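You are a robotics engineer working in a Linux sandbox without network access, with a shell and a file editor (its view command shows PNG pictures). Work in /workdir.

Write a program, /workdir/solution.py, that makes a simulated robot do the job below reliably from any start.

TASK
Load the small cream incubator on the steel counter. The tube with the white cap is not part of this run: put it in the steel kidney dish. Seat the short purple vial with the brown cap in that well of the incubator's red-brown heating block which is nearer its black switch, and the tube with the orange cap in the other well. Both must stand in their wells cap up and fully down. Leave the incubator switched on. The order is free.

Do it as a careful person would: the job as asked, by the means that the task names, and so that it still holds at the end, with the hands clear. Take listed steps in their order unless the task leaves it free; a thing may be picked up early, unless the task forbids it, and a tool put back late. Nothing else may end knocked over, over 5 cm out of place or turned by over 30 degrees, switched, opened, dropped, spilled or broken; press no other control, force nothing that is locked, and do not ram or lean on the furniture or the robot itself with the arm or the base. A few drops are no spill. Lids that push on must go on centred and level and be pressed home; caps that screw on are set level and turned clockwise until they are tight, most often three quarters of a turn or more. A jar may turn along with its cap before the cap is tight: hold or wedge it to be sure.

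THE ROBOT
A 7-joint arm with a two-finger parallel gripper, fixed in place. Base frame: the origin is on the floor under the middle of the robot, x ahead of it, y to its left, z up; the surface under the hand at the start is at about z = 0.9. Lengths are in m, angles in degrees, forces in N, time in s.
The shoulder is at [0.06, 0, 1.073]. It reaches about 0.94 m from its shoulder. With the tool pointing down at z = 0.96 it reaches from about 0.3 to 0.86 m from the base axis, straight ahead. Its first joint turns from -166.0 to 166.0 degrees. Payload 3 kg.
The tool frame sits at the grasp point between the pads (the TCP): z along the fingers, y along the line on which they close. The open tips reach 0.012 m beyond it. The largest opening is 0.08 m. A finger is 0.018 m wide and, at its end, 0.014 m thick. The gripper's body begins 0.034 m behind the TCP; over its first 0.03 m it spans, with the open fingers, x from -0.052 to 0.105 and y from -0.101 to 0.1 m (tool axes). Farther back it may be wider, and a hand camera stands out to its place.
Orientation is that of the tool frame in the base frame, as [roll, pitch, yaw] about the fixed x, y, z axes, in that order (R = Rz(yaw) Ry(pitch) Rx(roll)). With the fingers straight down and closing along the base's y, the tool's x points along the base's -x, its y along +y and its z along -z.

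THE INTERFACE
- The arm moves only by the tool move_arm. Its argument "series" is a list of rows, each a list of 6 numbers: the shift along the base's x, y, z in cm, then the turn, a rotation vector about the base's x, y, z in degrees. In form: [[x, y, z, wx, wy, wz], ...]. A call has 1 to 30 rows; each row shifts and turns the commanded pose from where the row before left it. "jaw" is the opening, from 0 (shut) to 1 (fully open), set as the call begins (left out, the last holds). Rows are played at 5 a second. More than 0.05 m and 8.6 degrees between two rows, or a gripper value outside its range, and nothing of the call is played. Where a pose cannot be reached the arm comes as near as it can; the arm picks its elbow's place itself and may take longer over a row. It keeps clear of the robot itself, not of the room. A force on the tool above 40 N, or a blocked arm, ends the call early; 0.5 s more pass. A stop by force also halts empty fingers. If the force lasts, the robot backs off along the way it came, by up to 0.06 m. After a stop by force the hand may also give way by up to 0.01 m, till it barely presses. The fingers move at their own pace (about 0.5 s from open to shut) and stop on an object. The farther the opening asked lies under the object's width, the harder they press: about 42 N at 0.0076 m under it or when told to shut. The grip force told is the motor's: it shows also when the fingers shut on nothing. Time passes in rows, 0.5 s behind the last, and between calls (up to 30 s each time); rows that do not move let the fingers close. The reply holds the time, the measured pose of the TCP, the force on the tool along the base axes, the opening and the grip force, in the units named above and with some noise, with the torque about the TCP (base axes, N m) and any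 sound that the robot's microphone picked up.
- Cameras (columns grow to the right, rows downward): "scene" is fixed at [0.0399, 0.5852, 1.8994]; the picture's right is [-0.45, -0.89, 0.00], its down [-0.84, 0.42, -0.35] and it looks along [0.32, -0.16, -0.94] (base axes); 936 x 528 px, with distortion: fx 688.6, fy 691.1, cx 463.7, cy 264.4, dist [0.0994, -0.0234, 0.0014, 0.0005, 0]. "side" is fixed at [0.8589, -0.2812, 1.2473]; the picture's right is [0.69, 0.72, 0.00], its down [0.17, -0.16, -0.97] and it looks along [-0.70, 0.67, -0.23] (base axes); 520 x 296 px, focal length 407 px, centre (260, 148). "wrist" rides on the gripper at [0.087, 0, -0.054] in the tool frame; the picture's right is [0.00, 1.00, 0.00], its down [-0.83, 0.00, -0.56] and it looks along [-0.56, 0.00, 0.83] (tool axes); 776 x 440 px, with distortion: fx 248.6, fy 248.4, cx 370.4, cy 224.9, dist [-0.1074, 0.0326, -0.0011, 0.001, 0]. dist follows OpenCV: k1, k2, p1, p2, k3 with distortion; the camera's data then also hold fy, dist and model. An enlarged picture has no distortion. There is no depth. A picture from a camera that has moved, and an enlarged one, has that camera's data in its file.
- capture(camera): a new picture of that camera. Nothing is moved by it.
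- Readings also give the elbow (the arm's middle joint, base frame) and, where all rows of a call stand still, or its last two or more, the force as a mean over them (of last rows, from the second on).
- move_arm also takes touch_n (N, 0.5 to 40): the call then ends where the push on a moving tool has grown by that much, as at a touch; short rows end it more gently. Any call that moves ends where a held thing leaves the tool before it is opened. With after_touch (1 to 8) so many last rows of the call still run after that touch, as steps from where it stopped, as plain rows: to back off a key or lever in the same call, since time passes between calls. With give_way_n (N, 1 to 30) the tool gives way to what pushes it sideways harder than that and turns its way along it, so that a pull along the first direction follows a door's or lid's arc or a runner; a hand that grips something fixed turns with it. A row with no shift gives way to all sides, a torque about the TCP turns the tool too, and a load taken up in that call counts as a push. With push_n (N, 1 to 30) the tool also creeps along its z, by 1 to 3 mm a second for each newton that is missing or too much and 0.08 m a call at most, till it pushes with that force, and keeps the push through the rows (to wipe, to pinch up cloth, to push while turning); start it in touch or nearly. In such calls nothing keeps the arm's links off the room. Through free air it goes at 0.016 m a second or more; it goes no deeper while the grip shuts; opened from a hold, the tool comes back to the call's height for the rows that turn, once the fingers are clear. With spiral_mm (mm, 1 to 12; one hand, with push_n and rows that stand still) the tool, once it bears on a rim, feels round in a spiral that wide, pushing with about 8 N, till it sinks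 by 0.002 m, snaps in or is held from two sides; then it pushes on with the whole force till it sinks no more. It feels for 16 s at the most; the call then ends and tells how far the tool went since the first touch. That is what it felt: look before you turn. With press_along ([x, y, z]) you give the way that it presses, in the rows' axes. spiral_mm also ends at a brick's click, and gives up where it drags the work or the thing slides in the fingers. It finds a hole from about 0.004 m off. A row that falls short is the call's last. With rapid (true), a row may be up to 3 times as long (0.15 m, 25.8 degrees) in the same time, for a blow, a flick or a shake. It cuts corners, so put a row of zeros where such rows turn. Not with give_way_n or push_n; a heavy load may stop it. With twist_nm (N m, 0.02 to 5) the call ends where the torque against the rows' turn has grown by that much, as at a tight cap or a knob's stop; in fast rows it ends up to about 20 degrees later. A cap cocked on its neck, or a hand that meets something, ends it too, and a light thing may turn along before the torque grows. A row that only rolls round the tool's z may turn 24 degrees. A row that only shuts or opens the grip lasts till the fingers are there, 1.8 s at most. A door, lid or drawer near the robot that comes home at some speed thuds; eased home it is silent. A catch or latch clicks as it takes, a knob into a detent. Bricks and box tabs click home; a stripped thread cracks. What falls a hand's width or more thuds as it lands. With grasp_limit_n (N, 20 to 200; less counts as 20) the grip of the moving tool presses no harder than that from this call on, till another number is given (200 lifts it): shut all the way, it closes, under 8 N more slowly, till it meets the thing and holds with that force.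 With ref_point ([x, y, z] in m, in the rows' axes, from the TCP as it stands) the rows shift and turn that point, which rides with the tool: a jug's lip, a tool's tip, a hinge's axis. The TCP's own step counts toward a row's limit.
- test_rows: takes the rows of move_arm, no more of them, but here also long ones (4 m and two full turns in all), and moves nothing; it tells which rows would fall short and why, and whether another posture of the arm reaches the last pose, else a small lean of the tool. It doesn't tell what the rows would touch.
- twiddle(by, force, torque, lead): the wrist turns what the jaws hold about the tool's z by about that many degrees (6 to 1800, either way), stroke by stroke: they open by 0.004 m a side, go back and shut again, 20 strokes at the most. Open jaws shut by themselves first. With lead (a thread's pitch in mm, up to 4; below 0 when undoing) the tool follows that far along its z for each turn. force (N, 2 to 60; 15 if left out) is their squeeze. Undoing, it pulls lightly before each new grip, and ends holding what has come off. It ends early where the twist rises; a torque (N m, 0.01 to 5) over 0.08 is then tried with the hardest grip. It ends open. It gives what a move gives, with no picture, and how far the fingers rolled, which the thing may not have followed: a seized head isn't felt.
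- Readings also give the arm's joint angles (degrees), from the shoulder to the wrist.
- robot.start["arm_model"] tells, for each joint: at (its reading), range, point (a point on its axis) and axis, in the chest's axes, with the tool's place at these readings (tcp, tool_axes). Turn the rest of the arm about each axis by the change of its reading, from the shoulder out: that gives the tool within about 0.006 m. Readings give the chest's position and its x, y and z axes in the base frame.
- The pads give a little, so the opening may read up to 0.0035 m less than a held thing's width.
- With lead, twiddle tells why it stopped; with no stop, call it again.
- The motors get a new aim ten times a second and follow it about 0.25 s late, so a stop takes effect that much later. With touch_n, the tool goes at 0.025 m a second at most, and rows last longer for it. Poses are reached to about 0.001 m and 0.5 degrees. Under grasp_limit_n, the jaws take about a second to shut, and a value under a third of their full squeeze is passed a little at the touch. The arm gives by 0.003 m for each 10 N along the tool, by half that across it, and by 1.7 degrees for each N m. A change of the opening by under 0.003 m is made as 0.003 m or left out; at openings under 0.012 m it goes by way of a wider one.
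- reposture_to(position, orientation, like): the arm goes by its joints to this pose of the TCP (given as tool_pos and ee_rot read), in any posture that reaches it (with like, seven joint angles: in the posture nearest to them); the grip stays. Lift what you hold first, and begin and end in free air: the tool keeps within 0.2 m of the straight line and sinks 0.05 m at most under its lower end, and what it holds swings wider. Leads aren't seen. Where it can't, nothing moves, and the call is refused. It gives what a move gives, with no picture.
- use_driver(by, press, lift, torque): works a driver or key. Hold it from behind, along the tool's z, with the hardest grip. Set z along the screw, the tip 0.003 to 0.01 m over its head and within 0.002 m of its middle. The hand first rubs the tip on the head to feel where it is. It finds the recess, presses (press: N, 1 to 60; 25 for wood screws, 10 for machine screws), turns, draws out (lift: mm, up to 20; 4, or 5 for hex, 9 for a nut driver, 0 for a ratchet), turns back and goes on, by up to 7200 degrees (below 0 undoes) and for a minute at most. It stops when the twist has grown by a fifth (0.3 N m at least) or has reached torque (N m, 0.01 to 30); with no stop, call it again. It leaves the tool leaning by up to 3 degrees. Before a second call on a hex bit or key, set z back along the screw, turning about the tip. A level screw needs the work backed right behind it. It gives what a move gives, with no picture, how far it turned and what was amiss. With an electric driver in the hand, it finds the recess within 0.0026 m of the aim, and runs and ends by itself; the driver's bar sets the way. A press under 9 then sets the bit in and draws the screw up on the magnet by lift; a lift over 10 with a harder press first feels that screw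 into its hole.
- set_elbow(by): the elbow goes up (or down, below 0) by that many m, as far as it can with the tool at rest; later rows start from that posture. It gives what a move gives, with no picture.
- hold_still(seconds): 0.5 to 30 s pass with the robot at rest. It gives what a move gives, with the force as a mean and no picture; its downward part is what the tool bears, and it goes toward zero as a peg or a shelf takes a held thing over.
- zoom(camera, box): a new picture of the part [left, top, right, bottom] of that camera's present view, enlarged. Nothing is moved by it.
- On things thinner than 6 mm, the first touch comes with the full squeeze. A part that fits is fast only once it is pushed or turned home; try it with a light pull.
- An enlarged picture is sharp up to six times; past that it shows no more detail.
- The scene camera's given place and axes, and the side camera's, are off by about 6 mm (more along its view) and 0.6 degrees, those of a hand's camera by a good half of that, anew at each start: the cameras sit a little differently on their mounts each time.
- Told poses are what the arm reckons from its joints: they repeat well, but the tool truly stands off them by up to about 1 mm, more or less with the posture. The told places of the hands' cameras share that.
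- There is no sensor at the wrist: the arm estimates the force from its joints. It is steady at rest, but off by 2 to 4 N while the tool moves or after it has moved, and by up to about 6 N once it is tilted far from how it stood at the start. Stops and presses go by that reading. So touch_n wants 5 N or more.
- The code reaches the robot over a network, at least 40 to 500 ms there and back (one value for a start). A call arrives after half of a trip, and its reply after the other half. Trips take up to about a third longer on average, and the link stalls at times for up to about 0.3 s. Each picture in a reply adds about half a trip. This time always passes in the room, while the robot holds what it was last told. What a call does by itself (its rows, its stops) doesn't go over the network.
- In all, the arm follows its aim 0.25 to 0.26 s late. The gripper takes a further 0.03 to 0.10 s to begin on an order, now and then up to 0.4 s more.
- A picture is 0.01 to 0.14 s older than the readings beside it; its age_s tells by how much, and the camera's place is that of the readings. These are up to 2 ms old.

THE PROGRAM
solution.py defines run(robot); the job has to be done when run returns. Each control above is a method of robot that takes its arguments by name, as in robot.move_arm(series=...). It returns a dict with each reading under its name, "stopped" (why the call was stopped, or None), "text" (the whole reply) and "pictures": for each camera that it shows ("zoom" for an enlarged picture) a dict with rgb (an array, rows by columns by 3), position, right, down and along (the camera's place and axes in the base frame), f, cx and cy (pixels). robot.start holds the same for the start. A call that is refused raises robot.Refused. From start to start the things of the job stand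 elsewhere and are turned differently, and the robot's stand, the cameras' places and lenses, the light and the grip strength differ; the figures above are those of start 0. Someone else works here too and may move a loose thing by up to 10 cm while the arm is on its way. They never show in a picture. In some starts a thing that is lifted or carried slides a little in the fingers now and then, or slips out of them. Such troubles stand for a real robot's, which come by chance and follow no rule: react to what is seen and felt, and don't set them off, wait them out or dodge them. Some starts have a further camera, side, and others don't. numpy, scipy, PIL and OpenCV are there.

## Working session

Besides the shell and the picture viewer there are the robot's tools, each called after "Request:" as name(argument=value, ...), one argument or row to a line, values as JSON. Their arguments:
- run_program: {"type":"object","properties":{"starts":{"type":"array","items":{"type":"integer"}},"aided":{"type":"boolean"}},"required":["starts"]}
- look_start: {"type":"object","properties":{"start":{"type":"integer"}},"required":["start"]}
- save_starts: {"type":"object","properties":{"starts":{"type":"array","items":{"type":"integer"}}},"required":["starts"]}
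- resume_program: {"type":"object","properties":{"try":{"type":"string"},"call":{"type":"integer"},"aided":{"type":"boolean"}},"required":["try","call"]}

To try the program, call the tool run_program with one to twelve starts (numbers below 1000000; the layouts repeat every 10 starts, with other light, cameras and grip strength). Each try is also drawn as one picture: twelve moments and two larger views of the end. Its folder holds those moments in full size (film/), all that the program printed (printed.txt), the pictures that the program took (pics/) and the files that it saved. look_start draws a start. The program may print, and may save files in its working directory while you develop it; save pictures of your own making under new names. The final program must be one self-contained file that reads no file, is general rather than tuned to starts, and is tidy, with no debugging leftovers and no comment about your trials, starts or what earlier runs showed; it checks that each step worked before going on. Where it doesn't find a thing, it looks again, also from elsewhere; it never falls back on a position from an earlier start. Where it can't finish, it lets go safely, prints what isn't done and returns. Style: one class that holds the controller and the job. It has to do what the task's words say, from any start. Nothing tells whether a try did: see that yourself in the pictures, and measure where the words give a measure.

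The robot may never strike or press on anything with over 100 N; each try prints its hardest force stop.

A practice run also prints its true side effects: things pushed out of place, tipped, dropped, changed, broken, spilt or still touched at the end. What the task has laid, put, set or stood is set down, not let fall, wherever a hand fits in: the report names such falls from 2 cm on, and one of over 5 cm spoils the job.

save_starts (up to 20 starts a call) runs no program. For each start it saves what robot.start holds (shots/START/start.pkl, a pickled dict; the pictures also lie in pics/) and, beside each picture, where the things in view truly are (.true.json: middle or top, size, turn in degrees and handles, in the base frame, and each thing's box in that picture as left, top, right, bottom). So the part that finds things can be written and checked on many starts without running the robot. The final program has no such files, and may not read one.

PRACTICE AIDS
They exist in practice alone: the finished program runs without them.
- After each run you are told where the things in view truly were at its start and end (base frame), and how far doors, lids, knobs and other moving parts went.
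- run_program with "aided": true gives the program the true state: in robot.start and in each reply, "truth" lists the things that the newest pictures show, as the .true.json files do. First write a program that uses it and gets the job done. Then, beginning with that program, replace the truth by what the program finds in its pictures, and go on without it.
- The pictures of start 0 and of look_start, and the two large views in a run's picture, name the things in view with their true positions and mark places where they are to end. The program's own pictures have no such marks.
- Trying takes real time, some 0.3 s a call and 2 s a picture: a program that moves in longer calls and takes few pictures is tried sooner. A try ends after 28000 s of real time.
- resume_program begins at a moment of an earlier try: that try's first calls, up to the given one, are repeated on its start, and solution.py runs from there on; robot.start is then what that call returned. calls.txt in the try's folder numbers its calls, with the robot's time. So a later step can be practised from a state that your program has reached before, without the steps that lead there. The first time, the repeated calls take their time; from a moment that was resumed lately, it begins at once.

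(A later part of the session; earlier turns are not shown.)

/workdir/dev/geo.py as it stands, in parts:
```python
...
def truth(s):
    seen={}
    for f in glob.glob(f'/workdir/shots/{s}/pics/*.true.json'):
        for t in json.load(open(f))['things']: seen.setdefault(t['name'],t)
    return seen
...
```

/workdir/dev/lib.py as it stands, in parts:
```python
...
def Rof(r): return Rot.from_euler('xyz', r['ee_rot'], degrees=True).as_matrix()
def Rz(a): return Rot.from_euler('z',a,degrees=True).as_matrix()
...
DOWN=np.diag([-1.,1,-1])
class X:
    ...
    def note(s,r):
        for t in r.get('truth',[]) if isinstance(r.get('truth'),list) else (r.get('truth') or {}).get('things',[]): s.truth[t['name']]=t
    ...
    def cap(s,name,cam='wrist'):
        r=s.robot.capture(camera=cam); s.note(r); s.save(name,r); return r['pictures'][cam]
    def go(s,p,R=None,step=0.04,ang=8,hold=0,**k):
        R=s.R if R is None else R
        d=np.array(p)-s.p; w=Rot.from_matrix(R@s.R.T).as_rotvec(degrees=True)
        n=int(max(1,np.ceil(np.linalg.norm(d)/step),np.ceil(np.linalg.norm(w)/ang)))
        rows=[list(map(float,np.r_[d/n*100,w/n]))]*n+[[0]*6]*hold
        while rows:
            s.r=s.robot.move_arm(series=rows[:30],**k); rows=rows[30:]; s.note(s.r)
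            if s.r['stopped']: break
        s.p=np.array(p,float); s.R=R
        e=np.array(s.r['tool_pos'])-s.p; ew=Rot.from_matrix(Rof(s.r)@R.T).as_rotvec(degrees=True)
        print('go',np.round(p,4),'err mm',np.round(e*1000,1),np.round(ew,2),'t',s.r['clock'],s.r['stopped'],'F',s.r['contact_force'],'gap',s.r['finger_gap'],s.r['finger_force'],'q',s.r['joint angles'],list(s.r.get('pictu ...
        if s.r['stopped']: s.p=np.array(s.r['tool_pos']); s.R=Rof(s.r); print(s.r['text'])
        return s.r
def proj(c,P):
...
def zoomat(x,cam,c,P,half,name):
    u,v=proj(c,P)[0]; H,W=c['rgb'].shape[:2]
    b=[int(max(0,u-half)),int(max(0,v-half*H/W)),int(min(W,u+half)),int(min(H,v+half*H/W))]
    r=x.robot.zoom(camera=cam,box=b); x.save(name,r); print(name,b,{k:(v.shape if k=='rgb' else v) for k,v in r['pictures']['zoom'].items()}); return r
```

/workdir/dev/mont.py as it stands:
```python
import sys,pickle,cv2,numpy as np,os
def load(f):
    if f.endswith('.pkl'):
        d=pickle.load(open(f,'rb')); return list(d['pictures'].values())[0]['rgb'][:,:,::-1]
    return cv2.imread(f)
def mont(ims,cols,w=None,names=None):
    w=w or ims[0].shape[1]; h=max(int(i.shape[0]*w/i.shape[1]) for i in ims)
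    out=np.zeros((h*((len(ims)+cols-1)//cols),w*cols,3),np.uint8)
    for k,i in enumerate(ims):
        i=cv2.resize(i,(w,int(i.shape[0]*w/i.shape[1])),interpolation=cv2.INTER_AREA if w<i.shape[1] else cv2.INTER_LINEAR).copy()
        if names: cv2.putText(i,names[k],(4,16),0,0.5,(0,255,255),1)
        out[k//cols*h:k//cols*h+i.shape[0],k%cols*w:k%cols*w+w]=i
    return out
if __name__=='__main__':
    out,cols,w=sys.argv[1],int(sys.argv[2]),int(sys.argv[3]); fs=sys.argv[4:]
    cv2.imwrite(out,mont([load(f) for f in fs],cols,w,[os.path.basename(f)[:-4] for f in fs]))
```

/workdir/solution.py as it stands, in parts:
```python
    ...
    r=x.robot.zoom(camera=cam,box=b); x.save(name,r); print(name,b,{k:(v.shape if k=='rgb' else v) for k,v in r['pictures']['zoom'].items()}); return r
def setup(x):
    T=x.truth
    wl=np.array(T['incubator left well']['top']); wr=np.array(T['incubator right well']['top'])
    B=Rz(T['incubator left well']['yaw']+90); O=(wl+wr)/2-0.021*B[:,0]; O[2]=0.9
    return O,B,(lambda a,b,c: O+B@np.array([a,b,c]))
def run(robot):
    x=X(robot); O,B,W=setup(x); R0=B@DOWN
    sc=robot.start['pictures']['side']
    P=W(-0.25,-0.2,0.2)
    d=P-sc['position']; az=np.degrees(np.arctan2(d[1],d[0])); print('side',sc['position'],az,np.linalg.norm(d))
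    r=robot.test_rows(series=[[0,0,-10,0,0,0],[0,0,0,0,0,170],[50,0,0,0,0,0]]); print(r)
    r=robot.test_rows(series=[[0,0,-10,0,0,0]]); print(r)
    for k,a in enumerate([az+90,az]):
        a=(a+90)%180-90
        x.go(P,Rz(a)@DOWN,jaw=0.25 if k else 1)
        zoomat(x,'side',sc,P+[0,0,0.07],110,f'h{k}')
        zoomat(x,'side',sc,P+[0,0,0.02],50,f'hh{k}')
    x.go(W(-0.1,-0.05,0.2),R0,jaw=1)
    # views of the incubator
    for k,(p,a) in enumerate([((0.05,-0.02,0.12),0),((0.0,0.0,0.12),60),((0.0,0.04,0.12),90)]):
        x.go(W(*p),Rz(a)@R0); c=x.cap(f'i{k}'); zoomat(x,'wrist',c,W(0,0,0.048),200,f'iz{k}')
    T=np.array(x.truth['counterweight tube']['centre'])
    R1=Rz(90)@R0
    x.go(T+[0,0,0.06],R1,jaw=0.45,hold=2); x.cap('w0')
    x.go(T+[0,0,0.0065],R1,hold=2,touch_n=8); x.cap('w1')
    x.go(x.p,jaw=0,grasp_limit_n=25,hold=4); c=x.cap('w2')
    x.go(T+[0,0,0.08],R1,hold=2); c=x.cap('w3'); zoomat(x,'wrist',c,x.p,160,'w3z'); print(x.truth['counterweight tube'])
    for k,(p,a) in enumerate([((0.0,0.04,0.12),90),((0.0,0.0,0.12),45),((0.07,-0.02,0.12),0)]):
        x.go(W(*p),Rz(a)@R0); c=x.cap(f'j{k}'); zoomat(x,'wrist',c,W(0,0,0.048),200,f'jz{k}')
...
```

```bash
cd /workdir; grep -v "^[a-z0-9]*z* \[[0-9]*, [0-9]*, [0-9]*, [0-9]*\] {" runs/004_start4/printed.txt | cut -c1-900 | head -90; cd runs/004_start4; python3 ../../dev/mont.py ../../v/m.png 2 900 h0.pkl hh0.pkl h1.pkl hh1.pkl;  python3 ../../dev/mont.py ../../v/m2.png 3 620 w0.pkl w1.pkl w3z.pkl jz0.pkl jz1.pkl jz2.pkl k0.pkl k1.pkl k2.pkl k3.pkl k4.pkl s0.pkl s1.pkl s2z.pkl s2zz.pkl
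```

```text
side [ 0.3261 -0.5609  1.3514] 87.3444576085039 0.7736704595627261
{'stopped': None, 'text': 'would fall short: row 3 (row 3: the arm is stretched; short by 0.058 m and 0.0 degrees; no clear posture reaches the last pose from here; it does with the tool turned by [17.0, -25.0, 0.0] degrees about the base axes)', 'would fall short': 'row 3 (row 3: the arm is stretched; short by 0.058 m and 0.0 degrees; no clear posture reaches the last pose from here; it does with the tool turned by [17.0, -25.0, 0.0] degrees about the base axes)', 'truth': [{'name': 'counterweight tube', 'centre': [0.626, 0.375, 0.956], 'size': [0.017, 0.016, 0.08], 'yaw': -180.0, 'tilt': 90, 'foot_top_z': [0.948, 0.964]}, {'name': 'kidney dish', 'centre': [0.412, 0.133, 0.921], 'size': [0.25, 0.115, 0.042], 'yaw': -77.0, 'tilt': 0, 'foot_top_z': [0.9, 0.942]}, {'name': 'spore test vial', 'centre': [0.33, 0.365, 0.926], 'size': [0.016, 0.016, 0.052], 'yaw': 175.0, 'tilt': 0, 'foot_top_z
{'stopped': None, 'text': 'every row is in reach', 'every row is in reach': '', 'truth': [{'name': 'counterweight tube', 'centre': [0.626, 0.375, 0.956], 'size': [0.017, 0.016, 0.08], 'yaw': -180.0, 'tilt': 90, 'foot_top_z': [0.948, 0.964]}, {'name': 'kidney dish', 'centre': [0.412, 0.133, 0.921], 'size': [0.25, 0.115, 0.042], 'yaw': -77.0, 'tilt': 0, 'foot_top_z': [0.9, 0.942]}, {'name': 'spore test vial', 'centre': [0.33, 0.365, 0.926], 'size': [0.016, 0.016, 0.052], 'yaw': 175.0, 'tilt': 0, 'foot_top_z': [0.9, 0.952]}, {'name': 'incubator left well', 'top': [0.631, 0.4, 0.92], 'size': [0.022, 0.022], 'yaw': -90.0}, {'name': 'cell fluid tube', 'centre': [0.36, 0.31, 0.908], 'size': [0.017, 0.016, 0.08], 'yaw': -90.0, 'tilt': 90, 'foot_top_z': [0.9, 0.916]}, {'name': 'incubator right well', 'top': [0.631, 0.34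, 0.92], 'size': [0.022, 0.022], 'yaw': -90.0}, {'name': 'incubator switch', '
go [0.36 0.17 1.1 ] err mm [0.2 0.1 0.1] [0.11 0.2  0.26] t 1.9 None F [-0.9, -0.3, 0.8] gap 0.0801 0.1 q [40.2, -38.6, -9.4, 149.7, -6.0, 68.7, 37.4] []
go [0.36 0.17 1.1 ] err mm [0.2 0.  0.2] [-0.1   0.    0.16] t 5.0 None F [-0.1, 0.2, 0.3] gap 0.0201 0.1 q [60.3, -42.8, -26.3, 149.1, -18.6, 71.5, -41.0] []
go [0.51 0.32 1.1 ] err mm [-0.3 -0.5 -0.6] [ 0.   0.3 -0.1] t 7.9 None F [-0.8, -0.6, 0.6] gap 0.0801 0.1 q [53.3, -0.3, -17.9, 114.6, 0.0, 66.0, 35.5] []
go [0.66 0.35 1.02] err mm [ 0.2 -0.2 -0.5] [-0.   0.3  0.2] t 9.5 None F [-0.4, -1.1, 0.4] gap 0.0801 0.1 q [46.8, 30.2, -20.9, 85.6, 11.5, 66.6, 23.6] []
go [0.61 0.37 1.02] err mm [-0.5 -0.2  0.8] [-0.19 -0.12  0.2 ] t 11.8 None F [-0.2, -0.4, 0.6] gap 0.0801 0.0 q [43.1, 22.6, -10.5, 95.5, 4.3, 62.3, -28.9] []
go [0.61 0.41 1.02] err mm [-0.7 -0.5  0.3] [-0.3 -0.1  0. ] t 13.4 None F [0.4, 0.5, 0.6] gap 0.0801 0.2 q [42.7, 26.8, -7.2, 88.9, 3.2, 64.7, -55.1] []
go [0.626 0.375 1.016] err mm [-0.7 -0.6  0. ] [ 0.1  0.2 -0.1] t 14.7 None F [0.4, -1.0, -0.9] gap 0.0366 0.2 q [39.8, 25.7, -7.6, 91.3, 3.8, 63.4, -58.7] []
go [0.626  0.375  0.9625] err mm [-0.6  0.4  0.1] [0.1 0.2 0. ] t 17.9 None F [-0.3, -0.8, 0.8] gap 0.0366 0.1 q [39.3, 28.9, -6.9, 94.3, 4.1, 57.1, -58.9] []
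go [0.626  0.375  0.9625] err mm [-0.6  0.4  0.2] [0.1 0.2 0. ] t 20.1 None F [-0.4, -0.8, 0.8] gap 0.016 23.9 q [39.3, 28.9, -6.8, 94.3, 4.1, 57.1, -58.9] []
go [0.626 0.375 1.036] err mm [-0.6  0.   0.5] [0.1 0.2 0. ] t 21.6 None F [-0.9, -1.5, -0.4] gap 0.016 23.7 q [38.9, 24.8, -6.5, 89.5, 3.2, 66.0, -58.3] []
{'name': 'counterweight tube', 'centre': [0.625, 0.375, 1.03], 'size': [0.017, 0.016, 0.08], 'yaw': -180.0, 'tilt': 90, 'foot_top_z': [1.022, 1.038]}
go [0.61 0.41 1.02] err mm [-0.8 -0.6 -0.3] [-0.   0.1  0. ] t 22.7 None F [0.0, -1.2, -0.8] gap 0.016 23.2 q [41.0, 26.8, -5.3, 88.9, 2.8, 64.5, -54.9] []
go [0.61 0.37 1.02] err mm [-0.4 -1.   0.3] [-0.07 -0.07  0.3 ] t 24.7 None F [-0.4, 1.2, -0.5] gap 0.016 23.5 q [45.8, 22.8, -13.9, 95.6, 5.9, 62.2, -15.1] []
go [0.68 0.35 1.02] err mm [-0.3 -1.   0.6] [-0.   0.1  0.1] t 26.6 None F [0.3, -0.5, 0.0] gap 0.016 24.0 q [44.2, 33.4, -19.7, 80.3, 11.5, 68.5, 23.2] []
go [0.51 0.32 1.1 ] err mm [-0.5 -0.6  0.3] [-0.1  0.1  0.2] t 28.5 None F [0.7, -0.2, -0.7] gap 0.016 23.9 q [53.7, -0.5, -18.3, 114.6, -0.1, 66.0, 35.3] []
go [0.3993 0.1301 1.1   ] err mm [-0.6  0.1  0. ] [ 0.31 -0.03 -0.1 ] t 31.1 None F [0.3, -0.7, 0.5] gap 0.016 24.0 q [38.5, -36.0, -15.5, 147.4, -9.5, 67.8, 106.6] []
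go [0.3993 0.1301 0.96  ] err mm [-0.6 -0.7 -0.1] [0.07 0.12 0.  ] t 32.9 None F [-0.7, -0.7, -0.4] gap 0.016 23.4 q [38.9, -23.5, -19.5, 160.1, -11.2, 42.9, 106.1] []
go [0.3993 0.1301 0.912 ] err mm [-0.2 -0.8  6.7] [0.07 0.12 0.  ] t 35.6 stopped in row 2: the force on the tool changed by as much as was asked; the commanded pose now lies on the row's line, as far along as the tool got F [0.1, -1.1, 0.9] gap 0.016 24.3 q [39.1, -16.6, -20.2, 161.9, -10.0, 34.2, 104.9] []
clock: 35.6
tool_pos: [0.3991, 0.1293, 0.9187]
ee_rot: [-179.9, -0.1, 103.0]
contact_force: [0.1, -1.1, 0.9]
ft_torque: [0.22, 0.01, -0.04]
finger_gap: 0.016
finger_force: 24.3
joint angles: [39.1, -16.6, -20.2, 161.9, -10.0, 34.2, 104.9]
elbow: [0.0652, -0.0319, 1.3983]
joints allow a turn about the tool's z of: [20.0, -350.0]
chest position: [-0.0, 0.0001, 1.0729]
chest axes: [[1.0, 0.0, 0.0], [0.0, 1.0, 0.0], [0.0, 0.0, 1.0]]
stopped in row 2: the force on the tool changed by as much as was asked; the commanded pose now lies on the row's line, as far along as the tool got
{'name': 'counterweight tube', 'centre': [0.399, 0.129, 0.912], 'size': [0.017, 0.016, 0.08], 'yaw': 13.0, 'tilt': 90, 'foot_top_z': [0.904, 0.92]}
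go [0.3991 0.1293 0.9187] err mm [-0.1  0.   0. ] [-0.04  0.19  0.  ] t 37.2 None F [-0.7, -1.3, 1.2] gap 0.0216 0.0 q [39.2, -16.6, -20.2, 161.8, -9.9, 34.4, 104.9] []
go [0.3993 0.1301 1.02  ] err mm [-0.6  0.  -0.6] [-0.02  0.1   0.  ] t 38.5 None F [0.0, 1.0, -2.4] gap 0.0216 0.1 q [36.8, -30.3, -16.0, 155.6, -9.7, 54.2, 105.6] []
{'name': 'counterweight tube', 'centre': [0.4, 0.13, 1.013], 'size': [0.017, 0.016, 0.08], 'yaw': 13.0, 'tilt': 90, 'foot_top_z': [1.005, 1.021]} {'name': 'kidney dish', 'centre': [0.414, 0.134, 1.022], 'size': [0.25, 0.115, 0.042], 'yaw': -77.0, 'tilt': 0, 'foot_top_z': [1.0, 1.043]}
go [0.3993 0.1301 1.1   ] err mm [-0.2  0.3  0.1] [ 0.3 -0.1 -0.5] t 41.1 None F [-0.5, -1.2, -0.2] gap 0.0155 22.6 q [53.8, -39.6, -28.4, 146.8, -18.6, 70.0, 38.1] []
go [0.585 0.42  1.1  ] err mm [-0.2  0.8  0.6] [0.1 0.1 0.1] t 44.1 None F [-0.3, -2.2, -0.5] gap 0.0155 22.7 q [67.1, 25.6, -35.9, 84.2, 15.3, 75.2, -60.1] []
go [0.585 0.42  0.985] err mm [-0.1  0.9  0.2] [ 0.   0.1 -0.1] t 45.6 None F [-0.8, -0.2, -0.5] gap 0.0155 23.3 q [67.0, 30.5, -33.9, 94.3, 19.0, 61.1, -62.4] []
go [0.585 0.42  0.962] err mm [ 0.2  0.7 11.2] [ 0.   0.2 -0.1] t 47.2 stopped in row 1: the force on the tool changed by as much as was asked; the commanded pose now lies on the row's line, as far along as the tool got F [-1.1, -0.5, 1.6] gap 0.0155 23.1 q [66.4, 31.3, -33.1, 94.8, 19.3, 59.8, -62.7] []
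clock: 47.2
tool_pos: [0.5852, 0.4207, 0.9732]
ee_rot: [179.8, 0.0, -90.1]
contact_force: [-1.1, -0.5, 1.6]
ft_torque: [-0.02, -0.09, 0.02]
finger_gap: 0.0155
finger_force: 23.1
joint angles: [66.4, 31.3, -33.1, 94.8, 19.3, 59.8, -62.7]
elbow: [0.191, 0.1859, 1.307]
joints allow a turn about the tool's z of: [200.0, -160.0]
chest position: [-0.0, 0.0001, 1.0729]
chest axes: [[1.0, 0.0, 0.0], [0.0, 1.0, 0.0], [0.0, 0.0, 1.0]]
heard: click
stopped in row 1: the force on the tool changed by as much as was asked; the commanded pose now lies on the row's line, as far along as the tool got
clock: 47.2
tool_pos: [0.5852, 0.4207, 0.9732]
ee_rot: [179.8, 0.0, -90.1]
contact_force: [-1.1, -0.5, 1.6]
ft_torque: [-0.02, -0.09, 0.02]
finger_gap: 0.0155
finger_force: 23.1
joint angles: [66.4, 31.3, -33.1, 94.8, 19.3, 59.8, -62.7]
elbow: [0.191, 0.1859, 1.307]
joints allow a turn about the tool's z of: [200.0, -160.0]
chest position: [-0.0, 0.0001, 1.0729]
chest axes: [[1.0, 0.0, 0.0], [0.0, 1.0, 0.0], [0.0, 0.0, 1.0]]
heard: click
stopped in row 1: the force on the tool changed by as much as was asked; the commanded pose now lies on the row's line, as far along as the tool got {'name': 'incubator switch', 'centre': [0.578, 0.42, 0.953], 'handles': [[0.578, 0.42, 0.958]], 'moves': 'turns', 'axis': [0.0, 1.0, 0.0], 'pivot': [0.577, 0.42, 0.951], 'now': 11.9, 'shut_open': [-12.0, 12.0]}
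go [0.585 0.42  1.02 ] err mm [-0.2  0.   0.1] [-0.  -0.1 -0. ] t 48.2 None F [0.1, -1.1, -0.9] gap 0.0155 23.3 q [66.4, 28.0, -33.6, 92.3, 16.8, 64.9, -61.2] []
go [0.61 0.34 1.05] err mm [-0.2 -0.4  0.5] [0. 0. 0.] t 51.2 None F [0.4, -0.8, -1.4] gap 0.0801 0.2 q [75.0, 26.5, -51.3, 96.7, 22.1, 67.7, 18.0] []
```

View /workdir/v/m.png

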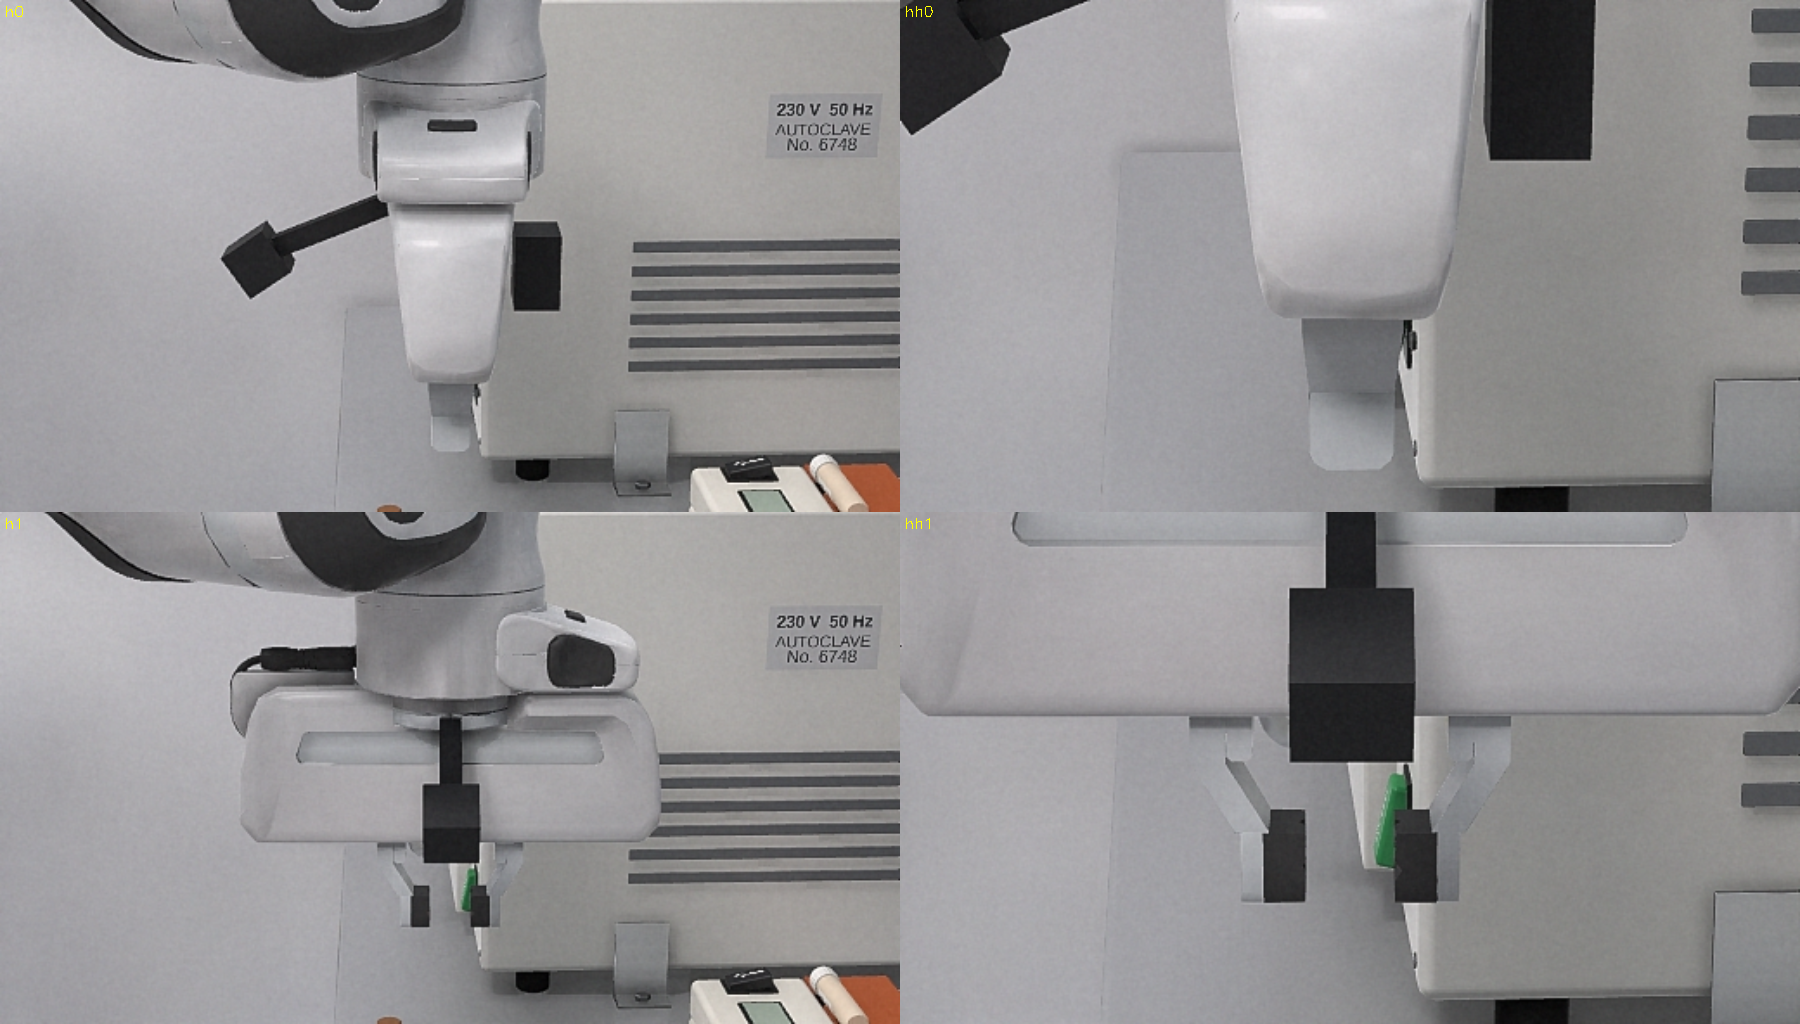

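View /workdir/v/m2.png

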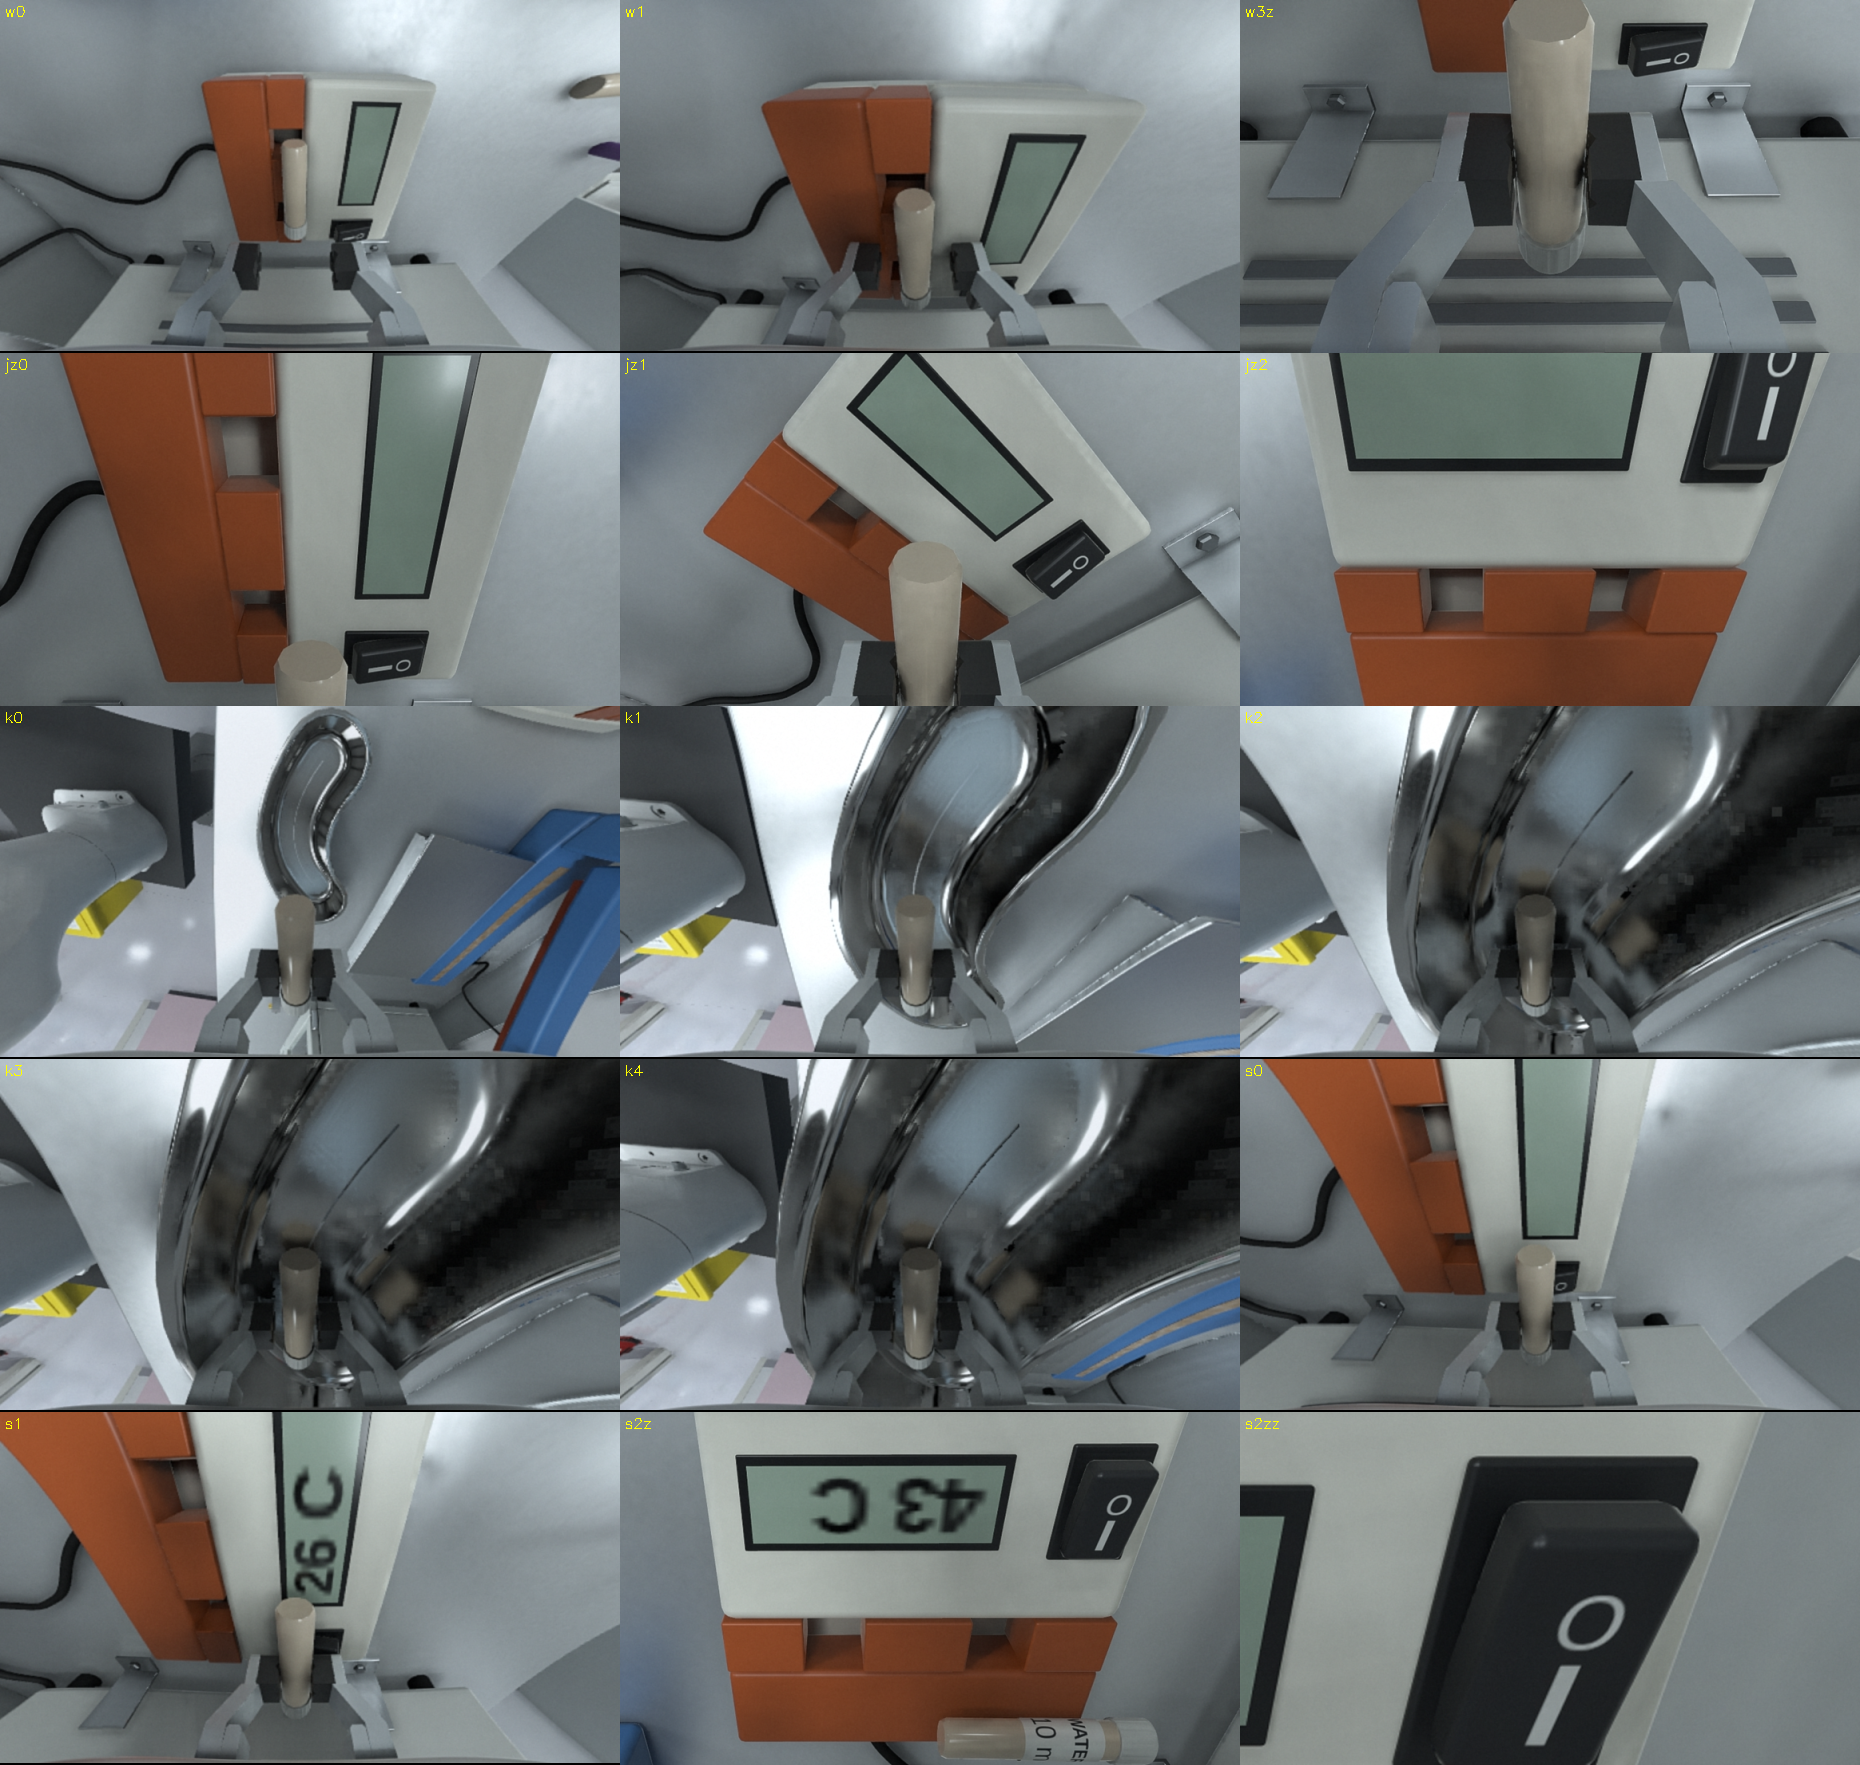

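```bash
cd /workdir; python3 - <<'E'
s=open('dev/lib.py').read()
s+='''
def setup(x):
    T=x.truth
    wl=np.array(T['incubator left well']['top']); wr=np.array(T['incubator right well']['top'])
    B=Rz(T['incubator left well']['yaw']+90); O=(wl+wr)/2-0.021*B[:,0]; O[2]=0.9
    return O,B,(lambda a,b,c: O+B@np.array([a,b,c]))
def mk(yaw,tilt=0,lean=0):
    """yaw of hand (0: camera toward -x); hand body leans toward azimuth lean by tilt"""
    ax=np.array([-np.sin(np.radians(lean)),np.cos(np.radians(lean)),0])
    return Rot.from_rotvec(ax*tilt,degrees=True).as_matrix()@Rz(yaw)@DOWN
def split(R,p):
    b=-R[:,2]; ax=np.cross([0,0,1],b); n=np.linalg.norm(ax); sw=ax/n*np.arctan2(n,b[2]) if n>1e-9 else np.zeros(3)
    M=Rot.from_rotvec(-sw).as_matrix()@R@DOWN; yaw=np.degrees(np.arctan2(M[1,0],M[0,0])); az=np.degrees(np.arctan2(p[1],p[0]-0.06))
    return sw,(yaw-az-45+180)%360-180+45+az
def trav(x,p,R,**k):
    s0,y0=split(x.R,x.p); s1,y1=split(R,p); p=np.array(p,float)
    n=int(max(1,np.ceil(np.linalg.norm(p-x.p)/0.04),np.ceil((abs(y1-y0)+np.degrees(np.linalg.norm(s1-s0)))/8)))
    rows=[]; Rp=x.R
    for i in range(1,n+1):
        t=i/n; Ri=Rot.from_rotvec(s0+(s1-s0)*t).as_matrix()@Rz(y0+(y1-y0)*t)@DOWN
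        rows.append(list(map(float,np.r_[(p-x.p)/n*100,Rot.from_matrix(Ri@Rp.T).as_rotvec(degrees=True)]))); Rp=Ri
    while rows:
        x.r=x.robot.move_arm(series=rows[:30],**k); rows=rows[30:]; x.note(x.r)
        if x.r['stopped']: break
    x.p=p; x.R=R; e=np.array(x.r['tool_pos'])-p; ew=Rot.from_matrix(Rof(x.r)@R.T).as_rotvec(degrees=True)
    print('trav',np.round(p,4),'err mm',np.round(e*1000,1),np.round(ew,2),'t',x.r['clock'],x.r['stopped'],'gap',x.r['finger_gap'],x.r['finger_force'],'q',x.r['joint angles'])
    if x.r['stopped']: x.p=np.array(x.r['tool_pos']); x.R=Rof(x.r); print(x.r['text'])
'''
s=s.replace("print(name,b,{k:(v.shape if k=='rgb' else v) for k,v in r['pictures']['zoom'].items()}); ","")
s=s.replace("; print(s.r['text'])\n        return","\n        return")
open('dev/lib.py','w').write(s)
E
cat > dev/e3.py <<'E'
def run(robot):
    x=X(robot); O,B,W=setup(x); R0=B@DOWN; a0=x.truth['incubator left well']['yaw']+90
    trav(x,W(-0.25,-0.2,0.3),R0); x.cap('sv')
    D=x.truth['kidney dish']; yaw=(D['yaw']-a0-45+90)%180-90+45+a0; G=np.array(D['centre'])+Rz(D['yaw'])@[0,-0.013,0]; G[2]=0.9
    for k,(yw,tl,h) in enumerate([(yaw,20,0.22),(yaw+90 if yaw-a0<45 else yaw-90,20,0.16),(yaw,0,0.16)]):
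        R=mk(yw,tl,yw); cam=G+[0,0,h+0.07]; p=cam-R@[0.087,0,-0.054] if tl else G+[0,0,h]
        trav(x,p,R); c=x.cap(f'dv{k}'); zoomat(x,'wrist',c,G+[0,0,0.04],230,f'dz{k}')
    trav(x,G+[0,0,0.07],mk(yaw),jaw=0.15)
    for z in (0.05,0.04,0.03,0.025,0.02,0.017):
        x.go(G+[0,0,z],touch_n=6); 
        r=robot.move_arm(series=[[0]*6]*4,jaw=0.7); x.note(r); print('z',z,'gap',r['finger_gap'],r['contact_force'],x.truth['kidney dish'])
        r=robot.move_arm(series=[[0]*6]*4,jaw=0.15)
    x.go(G+[0,0,0.012],touch_n=6)
    x.go(G+[0,0,0.15]); print(x.truth['kidney dish'])
    # vial
    V=np.array(x.truth['spore test vial']['centre']); V[2]=0.9
    trav(x,V+[0,0,0.12],R0,jaw=0.5); x.cap('v0')
    x.go(V+[0,0,0.047],hold=2); c=x.cap('v1'); zoomat(x,'wrist',c,x.p+[0,0,-0.02],90,'v1z')
    x.go(x.p,jaw=0,grasp_limit_n=25,hold=4);  zoomat(x,'wrist',c,x.p+[0,0,-0.02],90,'v2z')
    x.go(V+[0,0,0.12]); print(x.truth['spore test vial']); zoomat(x,'wrist',x.cap('v3'),x.p+[0,0,-0.02],90,'v3z')
    x.go(V+[0,0,0.045],touch_n=6); x.go(x.p,jaw=0.5,hold=2); x.go(V+[0,0,0.12]); print(x.truth['spore test vial'])
    V2=W(-0.15,0.03,0)
    x.go(V+[0,0,0.047],hold=2); x.go(x.p,jaw=0,hold=4); x.go(V+[0,0,0.07]); x.go(V2+[0,0,0.07]); x.go(V2+[0,0,0.045],touch_n=6); x.go(x.p,jaw=0.5,hold=2); x.go(V2+[0,0,0.13]); print(x.truth['spore test vial'])
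    # orange
    C=np.array(x.truth['cell fluid tube']['centre']); a=-B[:,0]
    R1=mk(a0+180,45,a0+180); g=C+a*0.014; g[2]=0.9165
    trav(x,g+[0,0,0.11],R1,jaw=0.45); x.cap('o0')
    x.go(g+[0,0,0.02]); x.cap('o1'); x.go(g,touch_n=6,hold=2); c=x.cap('o2')
    x.go(x.p,jaw=0,hold=4); zoomat(x,'wrist',c,x.p-a*0.02,200,'o3z')
    x.go(g+[0,0,0.11]); zoomat(x,'wrist',x.cap('o4'),x.p-a*0.02,200,'o4z'); print(x.truth['cell fluid tube'],x.p)
    R2=mk(a0+50,45,a0+230); trav(x,W(-0.15,-0.06,0.15),R2); x.cap('o5'); print(x.truth['cell fluid tube'],x.p)
    trav(x,W(0.021,-0.03,0.14),R2); c=x.cap('o6'); zoomat(x,'wrist',c,x.p-[0,0,0.03],220,'o6z'); print(x.truth['cell fluid tube'],x.p)
E
cat dev/lib.py dev/e3.py > solution.py
```

```text
(no output)
```

Request:
run_program(
  starts=[4],
  aided=true,
)

```text
start 4: the program ran to its end; ended at 112 s after 68 calls; force stops 1, the hardest at 40 N; side effects: cyto a is still touched; picture: runs/005_start4/film.png
truly, at the start (base frame, m): counterweight tube middle [0.626, 0.375, 0.956], turned -180.0 degrees; kidney dish middle [0.412, 0.133, 0.921], turned -77.0 degrees; spore test vial middle [0.33, 0.365, 0.926], turned 175.0 degrees; incubator left well top [0.631, 0.4, 0.92], turned -90.0 degrees; cell fluid tube middle [0.36, 0.31, 0.908], turned -90.0 degrees; incubator right well top [0.631, 0.34, 0.92], turned -90.0 degrees; incubator switch middle [0.576, 0.42, 0.953], turned to -12.0 degrees (shut -12.0, open 12.0); autoclave program dial middle [0.389, 0.585, 1.155], turned to 0.0 degrees (shut 0.0, open 140.0); autoclave start key middle [0.396, 0.573, 1.065], slid to -0.0 (shut 0.0, open 0.003); autoclave stop key middle [0.396, 0.573, 1.03], slid to -0.0 (shut 0.0, open 0.003);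 autoclave lock lever middle [0.367, 0.678, 1.115], turned to 0.0 degrees (shut 0.0, open 90.0); autoclave switch middle [0.395, 0.573, 0.971], turned to 12.0 degrees (shut -12.0, open 12.0)
truly, at the end (base frame, m): counterweight tube middle [0.626, 0.375, 0.956], turned -180.0 degrees; kidney dish middle [0.416, 0.134, 0.921], turned -77.0 degrees; spore test vial middle [0.46, 0.401, 0.926], turned 175.0 degrees; incubator left well top [0.631, 0.4, 0.92], turned -90.0 degrees; cell fluid tube middle [0.638, 0.347, 1.028], turned 140.0 degrees; incubator right well top [0.631, 0.34, 0.92], turned -90.0 degrees; incubator switch middle [0.576, 0.42, 0.953], turned to -12.0 degrees (shut -12.0, open 12.0); spore incubator middle [0.61, 0.37, 0.924], turned -90.0 degrees; sealing time slider middle [0.738, 0.22, 1.008], slid to 0.012 (shut 0.0, open 0.024); spore incubator cord middle [0.84, 0.386, 0.928]; spore incubator plug middle [0.938, 0.37, 1.07], turned -90.0 degrees; heat sealer middle [0.673, 0.06, 0.95], turned -90.0 degrees; autoclave plug middle [0.938, 0.47, 1.07], turned -90.0 degrees; autoclave cord middle [0.909, 0.492, 0.946]; autoclave stop key middle [0.396, 0.573, 1.03], slid to -0.0 (shut 0.0, open 0.003); sealer arm middle [0.75, 0.031, 1.048], turned to -24.0 degrees (shut -24.0, open 0.0)
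truly, parts that move: incubator switch turns from -12 (shut) to 12 (open) degrees: -12 at the start, -12 to -12 on the way, -12 at the end; autoclave program dial turns from 0 (shut) to 140 (open) degrees: 0 at the start, 0 to 0 on the way, 0 at the end; autoclave start key slides from 0 (shut) to 3 (open) mm: -0 at the start, -0 to -0 on the way, -0 at the end; autoclave stop key slides from 0 (shut) to 3 (open) mm: -0 at the start, -0 to -0 on the way, -0 at the end; autoclave lock lever turns from 0 (shut) to 90 (open) degrees: 0 at the start, 0 to 0 on the way, 0 at the end; autoclave switch turns from -12 (shut) to 12 (open) degrees: 12 at the start, 12 to 12 on the way, 12 at the end; sealing time slider slides from 0 (shut) to 24 (open) mm: 12 at the start, 12 to 12 on the way, 12 at the end; sealer arm turns from -24 (shut) to 0 (open) degrees: -24 at the start, -24 to -24 on the way, -24 at the end
4] []
go [0.33  0.365 0.97 ] err mm [ 0.3  0.5 -0.2] [0.  0.  0.2] t 87.0 None F [-0.2, 0.5, -1.3] gap 0.0151 21.2 q [52.7, -7.3, 0.8, 143.6, 0.1, 43.8, 53.2] []
go [0.46 0.4  0.97] err mm [ 1.2  1.6 -0.5] [0.  0.  0.2] t 88.3 None F [-1.7, -0.9, 0.2] gap 0.0151 21.3 q [47.4, 10.2, -2.4, 121.3, 0.6, 48.5, 44.4] []
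go [0.46  0.4   0.945] err mm [0.6 1.4 2.1] [ 0.  -0.1  0.2] t 89.9 None F [1.3, 0.4, 4.3] gap 0.0151 21.4 q [47.2, 12.2, -2.2, 122.4, 0.6, 45.4, 44.5] []
go [0.46  0.4   0.945] err mm [ 0.5  1.5 -0. ] [ 0.1 -0.2  0.2] t 91.2 None F [0.2, 0.2, 0.4] gap 0.0401 0.1 q [47.2, 12.3, -2.2, 122.6, 0.6, 44.9, 44.5] []
go [0.46 0.4  1.03] err mm [0.  0.6 0.3] [ 0.1 -0.2  0.2] t 92.4 None F [1.0, -0.8, -0.8] gap 0.0401 0.1 q [46.8, 5.3, -1.8, 118.1, 0.1, 56.3, 44.8] []
{'name': 'spore test vial', 'centre': [0.46, 0.401, 0.926], 'size': [0.016, 0.016, 0.052], 'yaw': 175.0, 'tilt': 0, 'foot_top_z': [0.9, 0.952]}
trav [0.346  0.31   1.0265] err mm [1.6 1.2 0.7] [-0.07 -0.2   0.23] t 98.7 None gap 0.036 0.1 q [54.3, -25.1, 0.6, 158.2, -67.7, 38.4, -72.7]
go [0.346  0.31   0.9365] err mm [ 1.3  1.8 -0.1] [ 0.07 -0.2   0.07] t 100.0 None F [0.0, -1.9, 0.5] gap 0.036 0.2 q [50.1, -10.4, 3.4, 157.3, -86.7, 34.2, -50.1] []
go [0.346  0.31   0.9165] err mm [1.2 1.7 0.2] [ 0.  -0.1  0.1] t 101.8 None F [-1.2, -1.5, 1.1] gap 0.036 0.0 q [49.8, -6.8, 3.6, 156.5, -90.9, 34.2, -45.3] []
go [0.346  0.31   0.9165] err mm [1.2 1.7 0.2] [ 0.  -0.1  0.1] t 104.1 None F [-1.2, -1.4, 1.1] gap 0.016 23.5 q [49.8, -6.8, 3.6, 156.5, -90.8, 34.2, -45.3] []
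go [0.346  0.31   1.0265] err mm [0.5 0.5 0.6] [0.07 0.1  0.17] t 105.3 None F [0.8, -1.4, -0.1] gap 0.016 23.3 q [54.2, -25.3, 0.6, 158.4, -67.2, 38.2, -73.0] []
{'name': 'cell fluid tube', 'centre': [0.36, 0.31, 1.018], 'size': [0.017, 0.016, 0.08], 'yaw': -90.0, 'tilt': 90, 'foot_top_z': [1.01, 1.027]} [0.346  0.31   1.0265]
trav [0.46 0.31 1.05] err mm [1.7 1.4 1.6] [-0.07 -0.4  -0.05] t 110.5 None gap 0.016 24.4 q [78.9, -17.6, -48.9, 155.8, -26.3, -7.2, 3.4]
{'name': 'cell fluid tube', 'centre': [0.467, 0.317, 1.038], 'size': [0.017, 0.016, 0.08], 'yaw': 140.0, 'tilt': 0, 'foot_top_z': [0.998, 1.078]} [0.46 0.31 1.05]
trav [0.631 0.34  1.04 ] err mm [1.5 1.1 1.4] [ 0.05  0.05 -0.03] t 112.2 None gap 0.016 23.6 q [148.9, -24.7, -119.1, 125.7, -17.1, 1.0, -13.6]
{'name': 'cell fluid tube', 'centre': [0.638, 0.347, 1.028], 'size': [0.017, 0.016, 0.08], 'yaw': 140.0, 'tilt': 1, 'foot_top_z': [0.988, 1.068]} [0.631 0.34  1.04 ]
```

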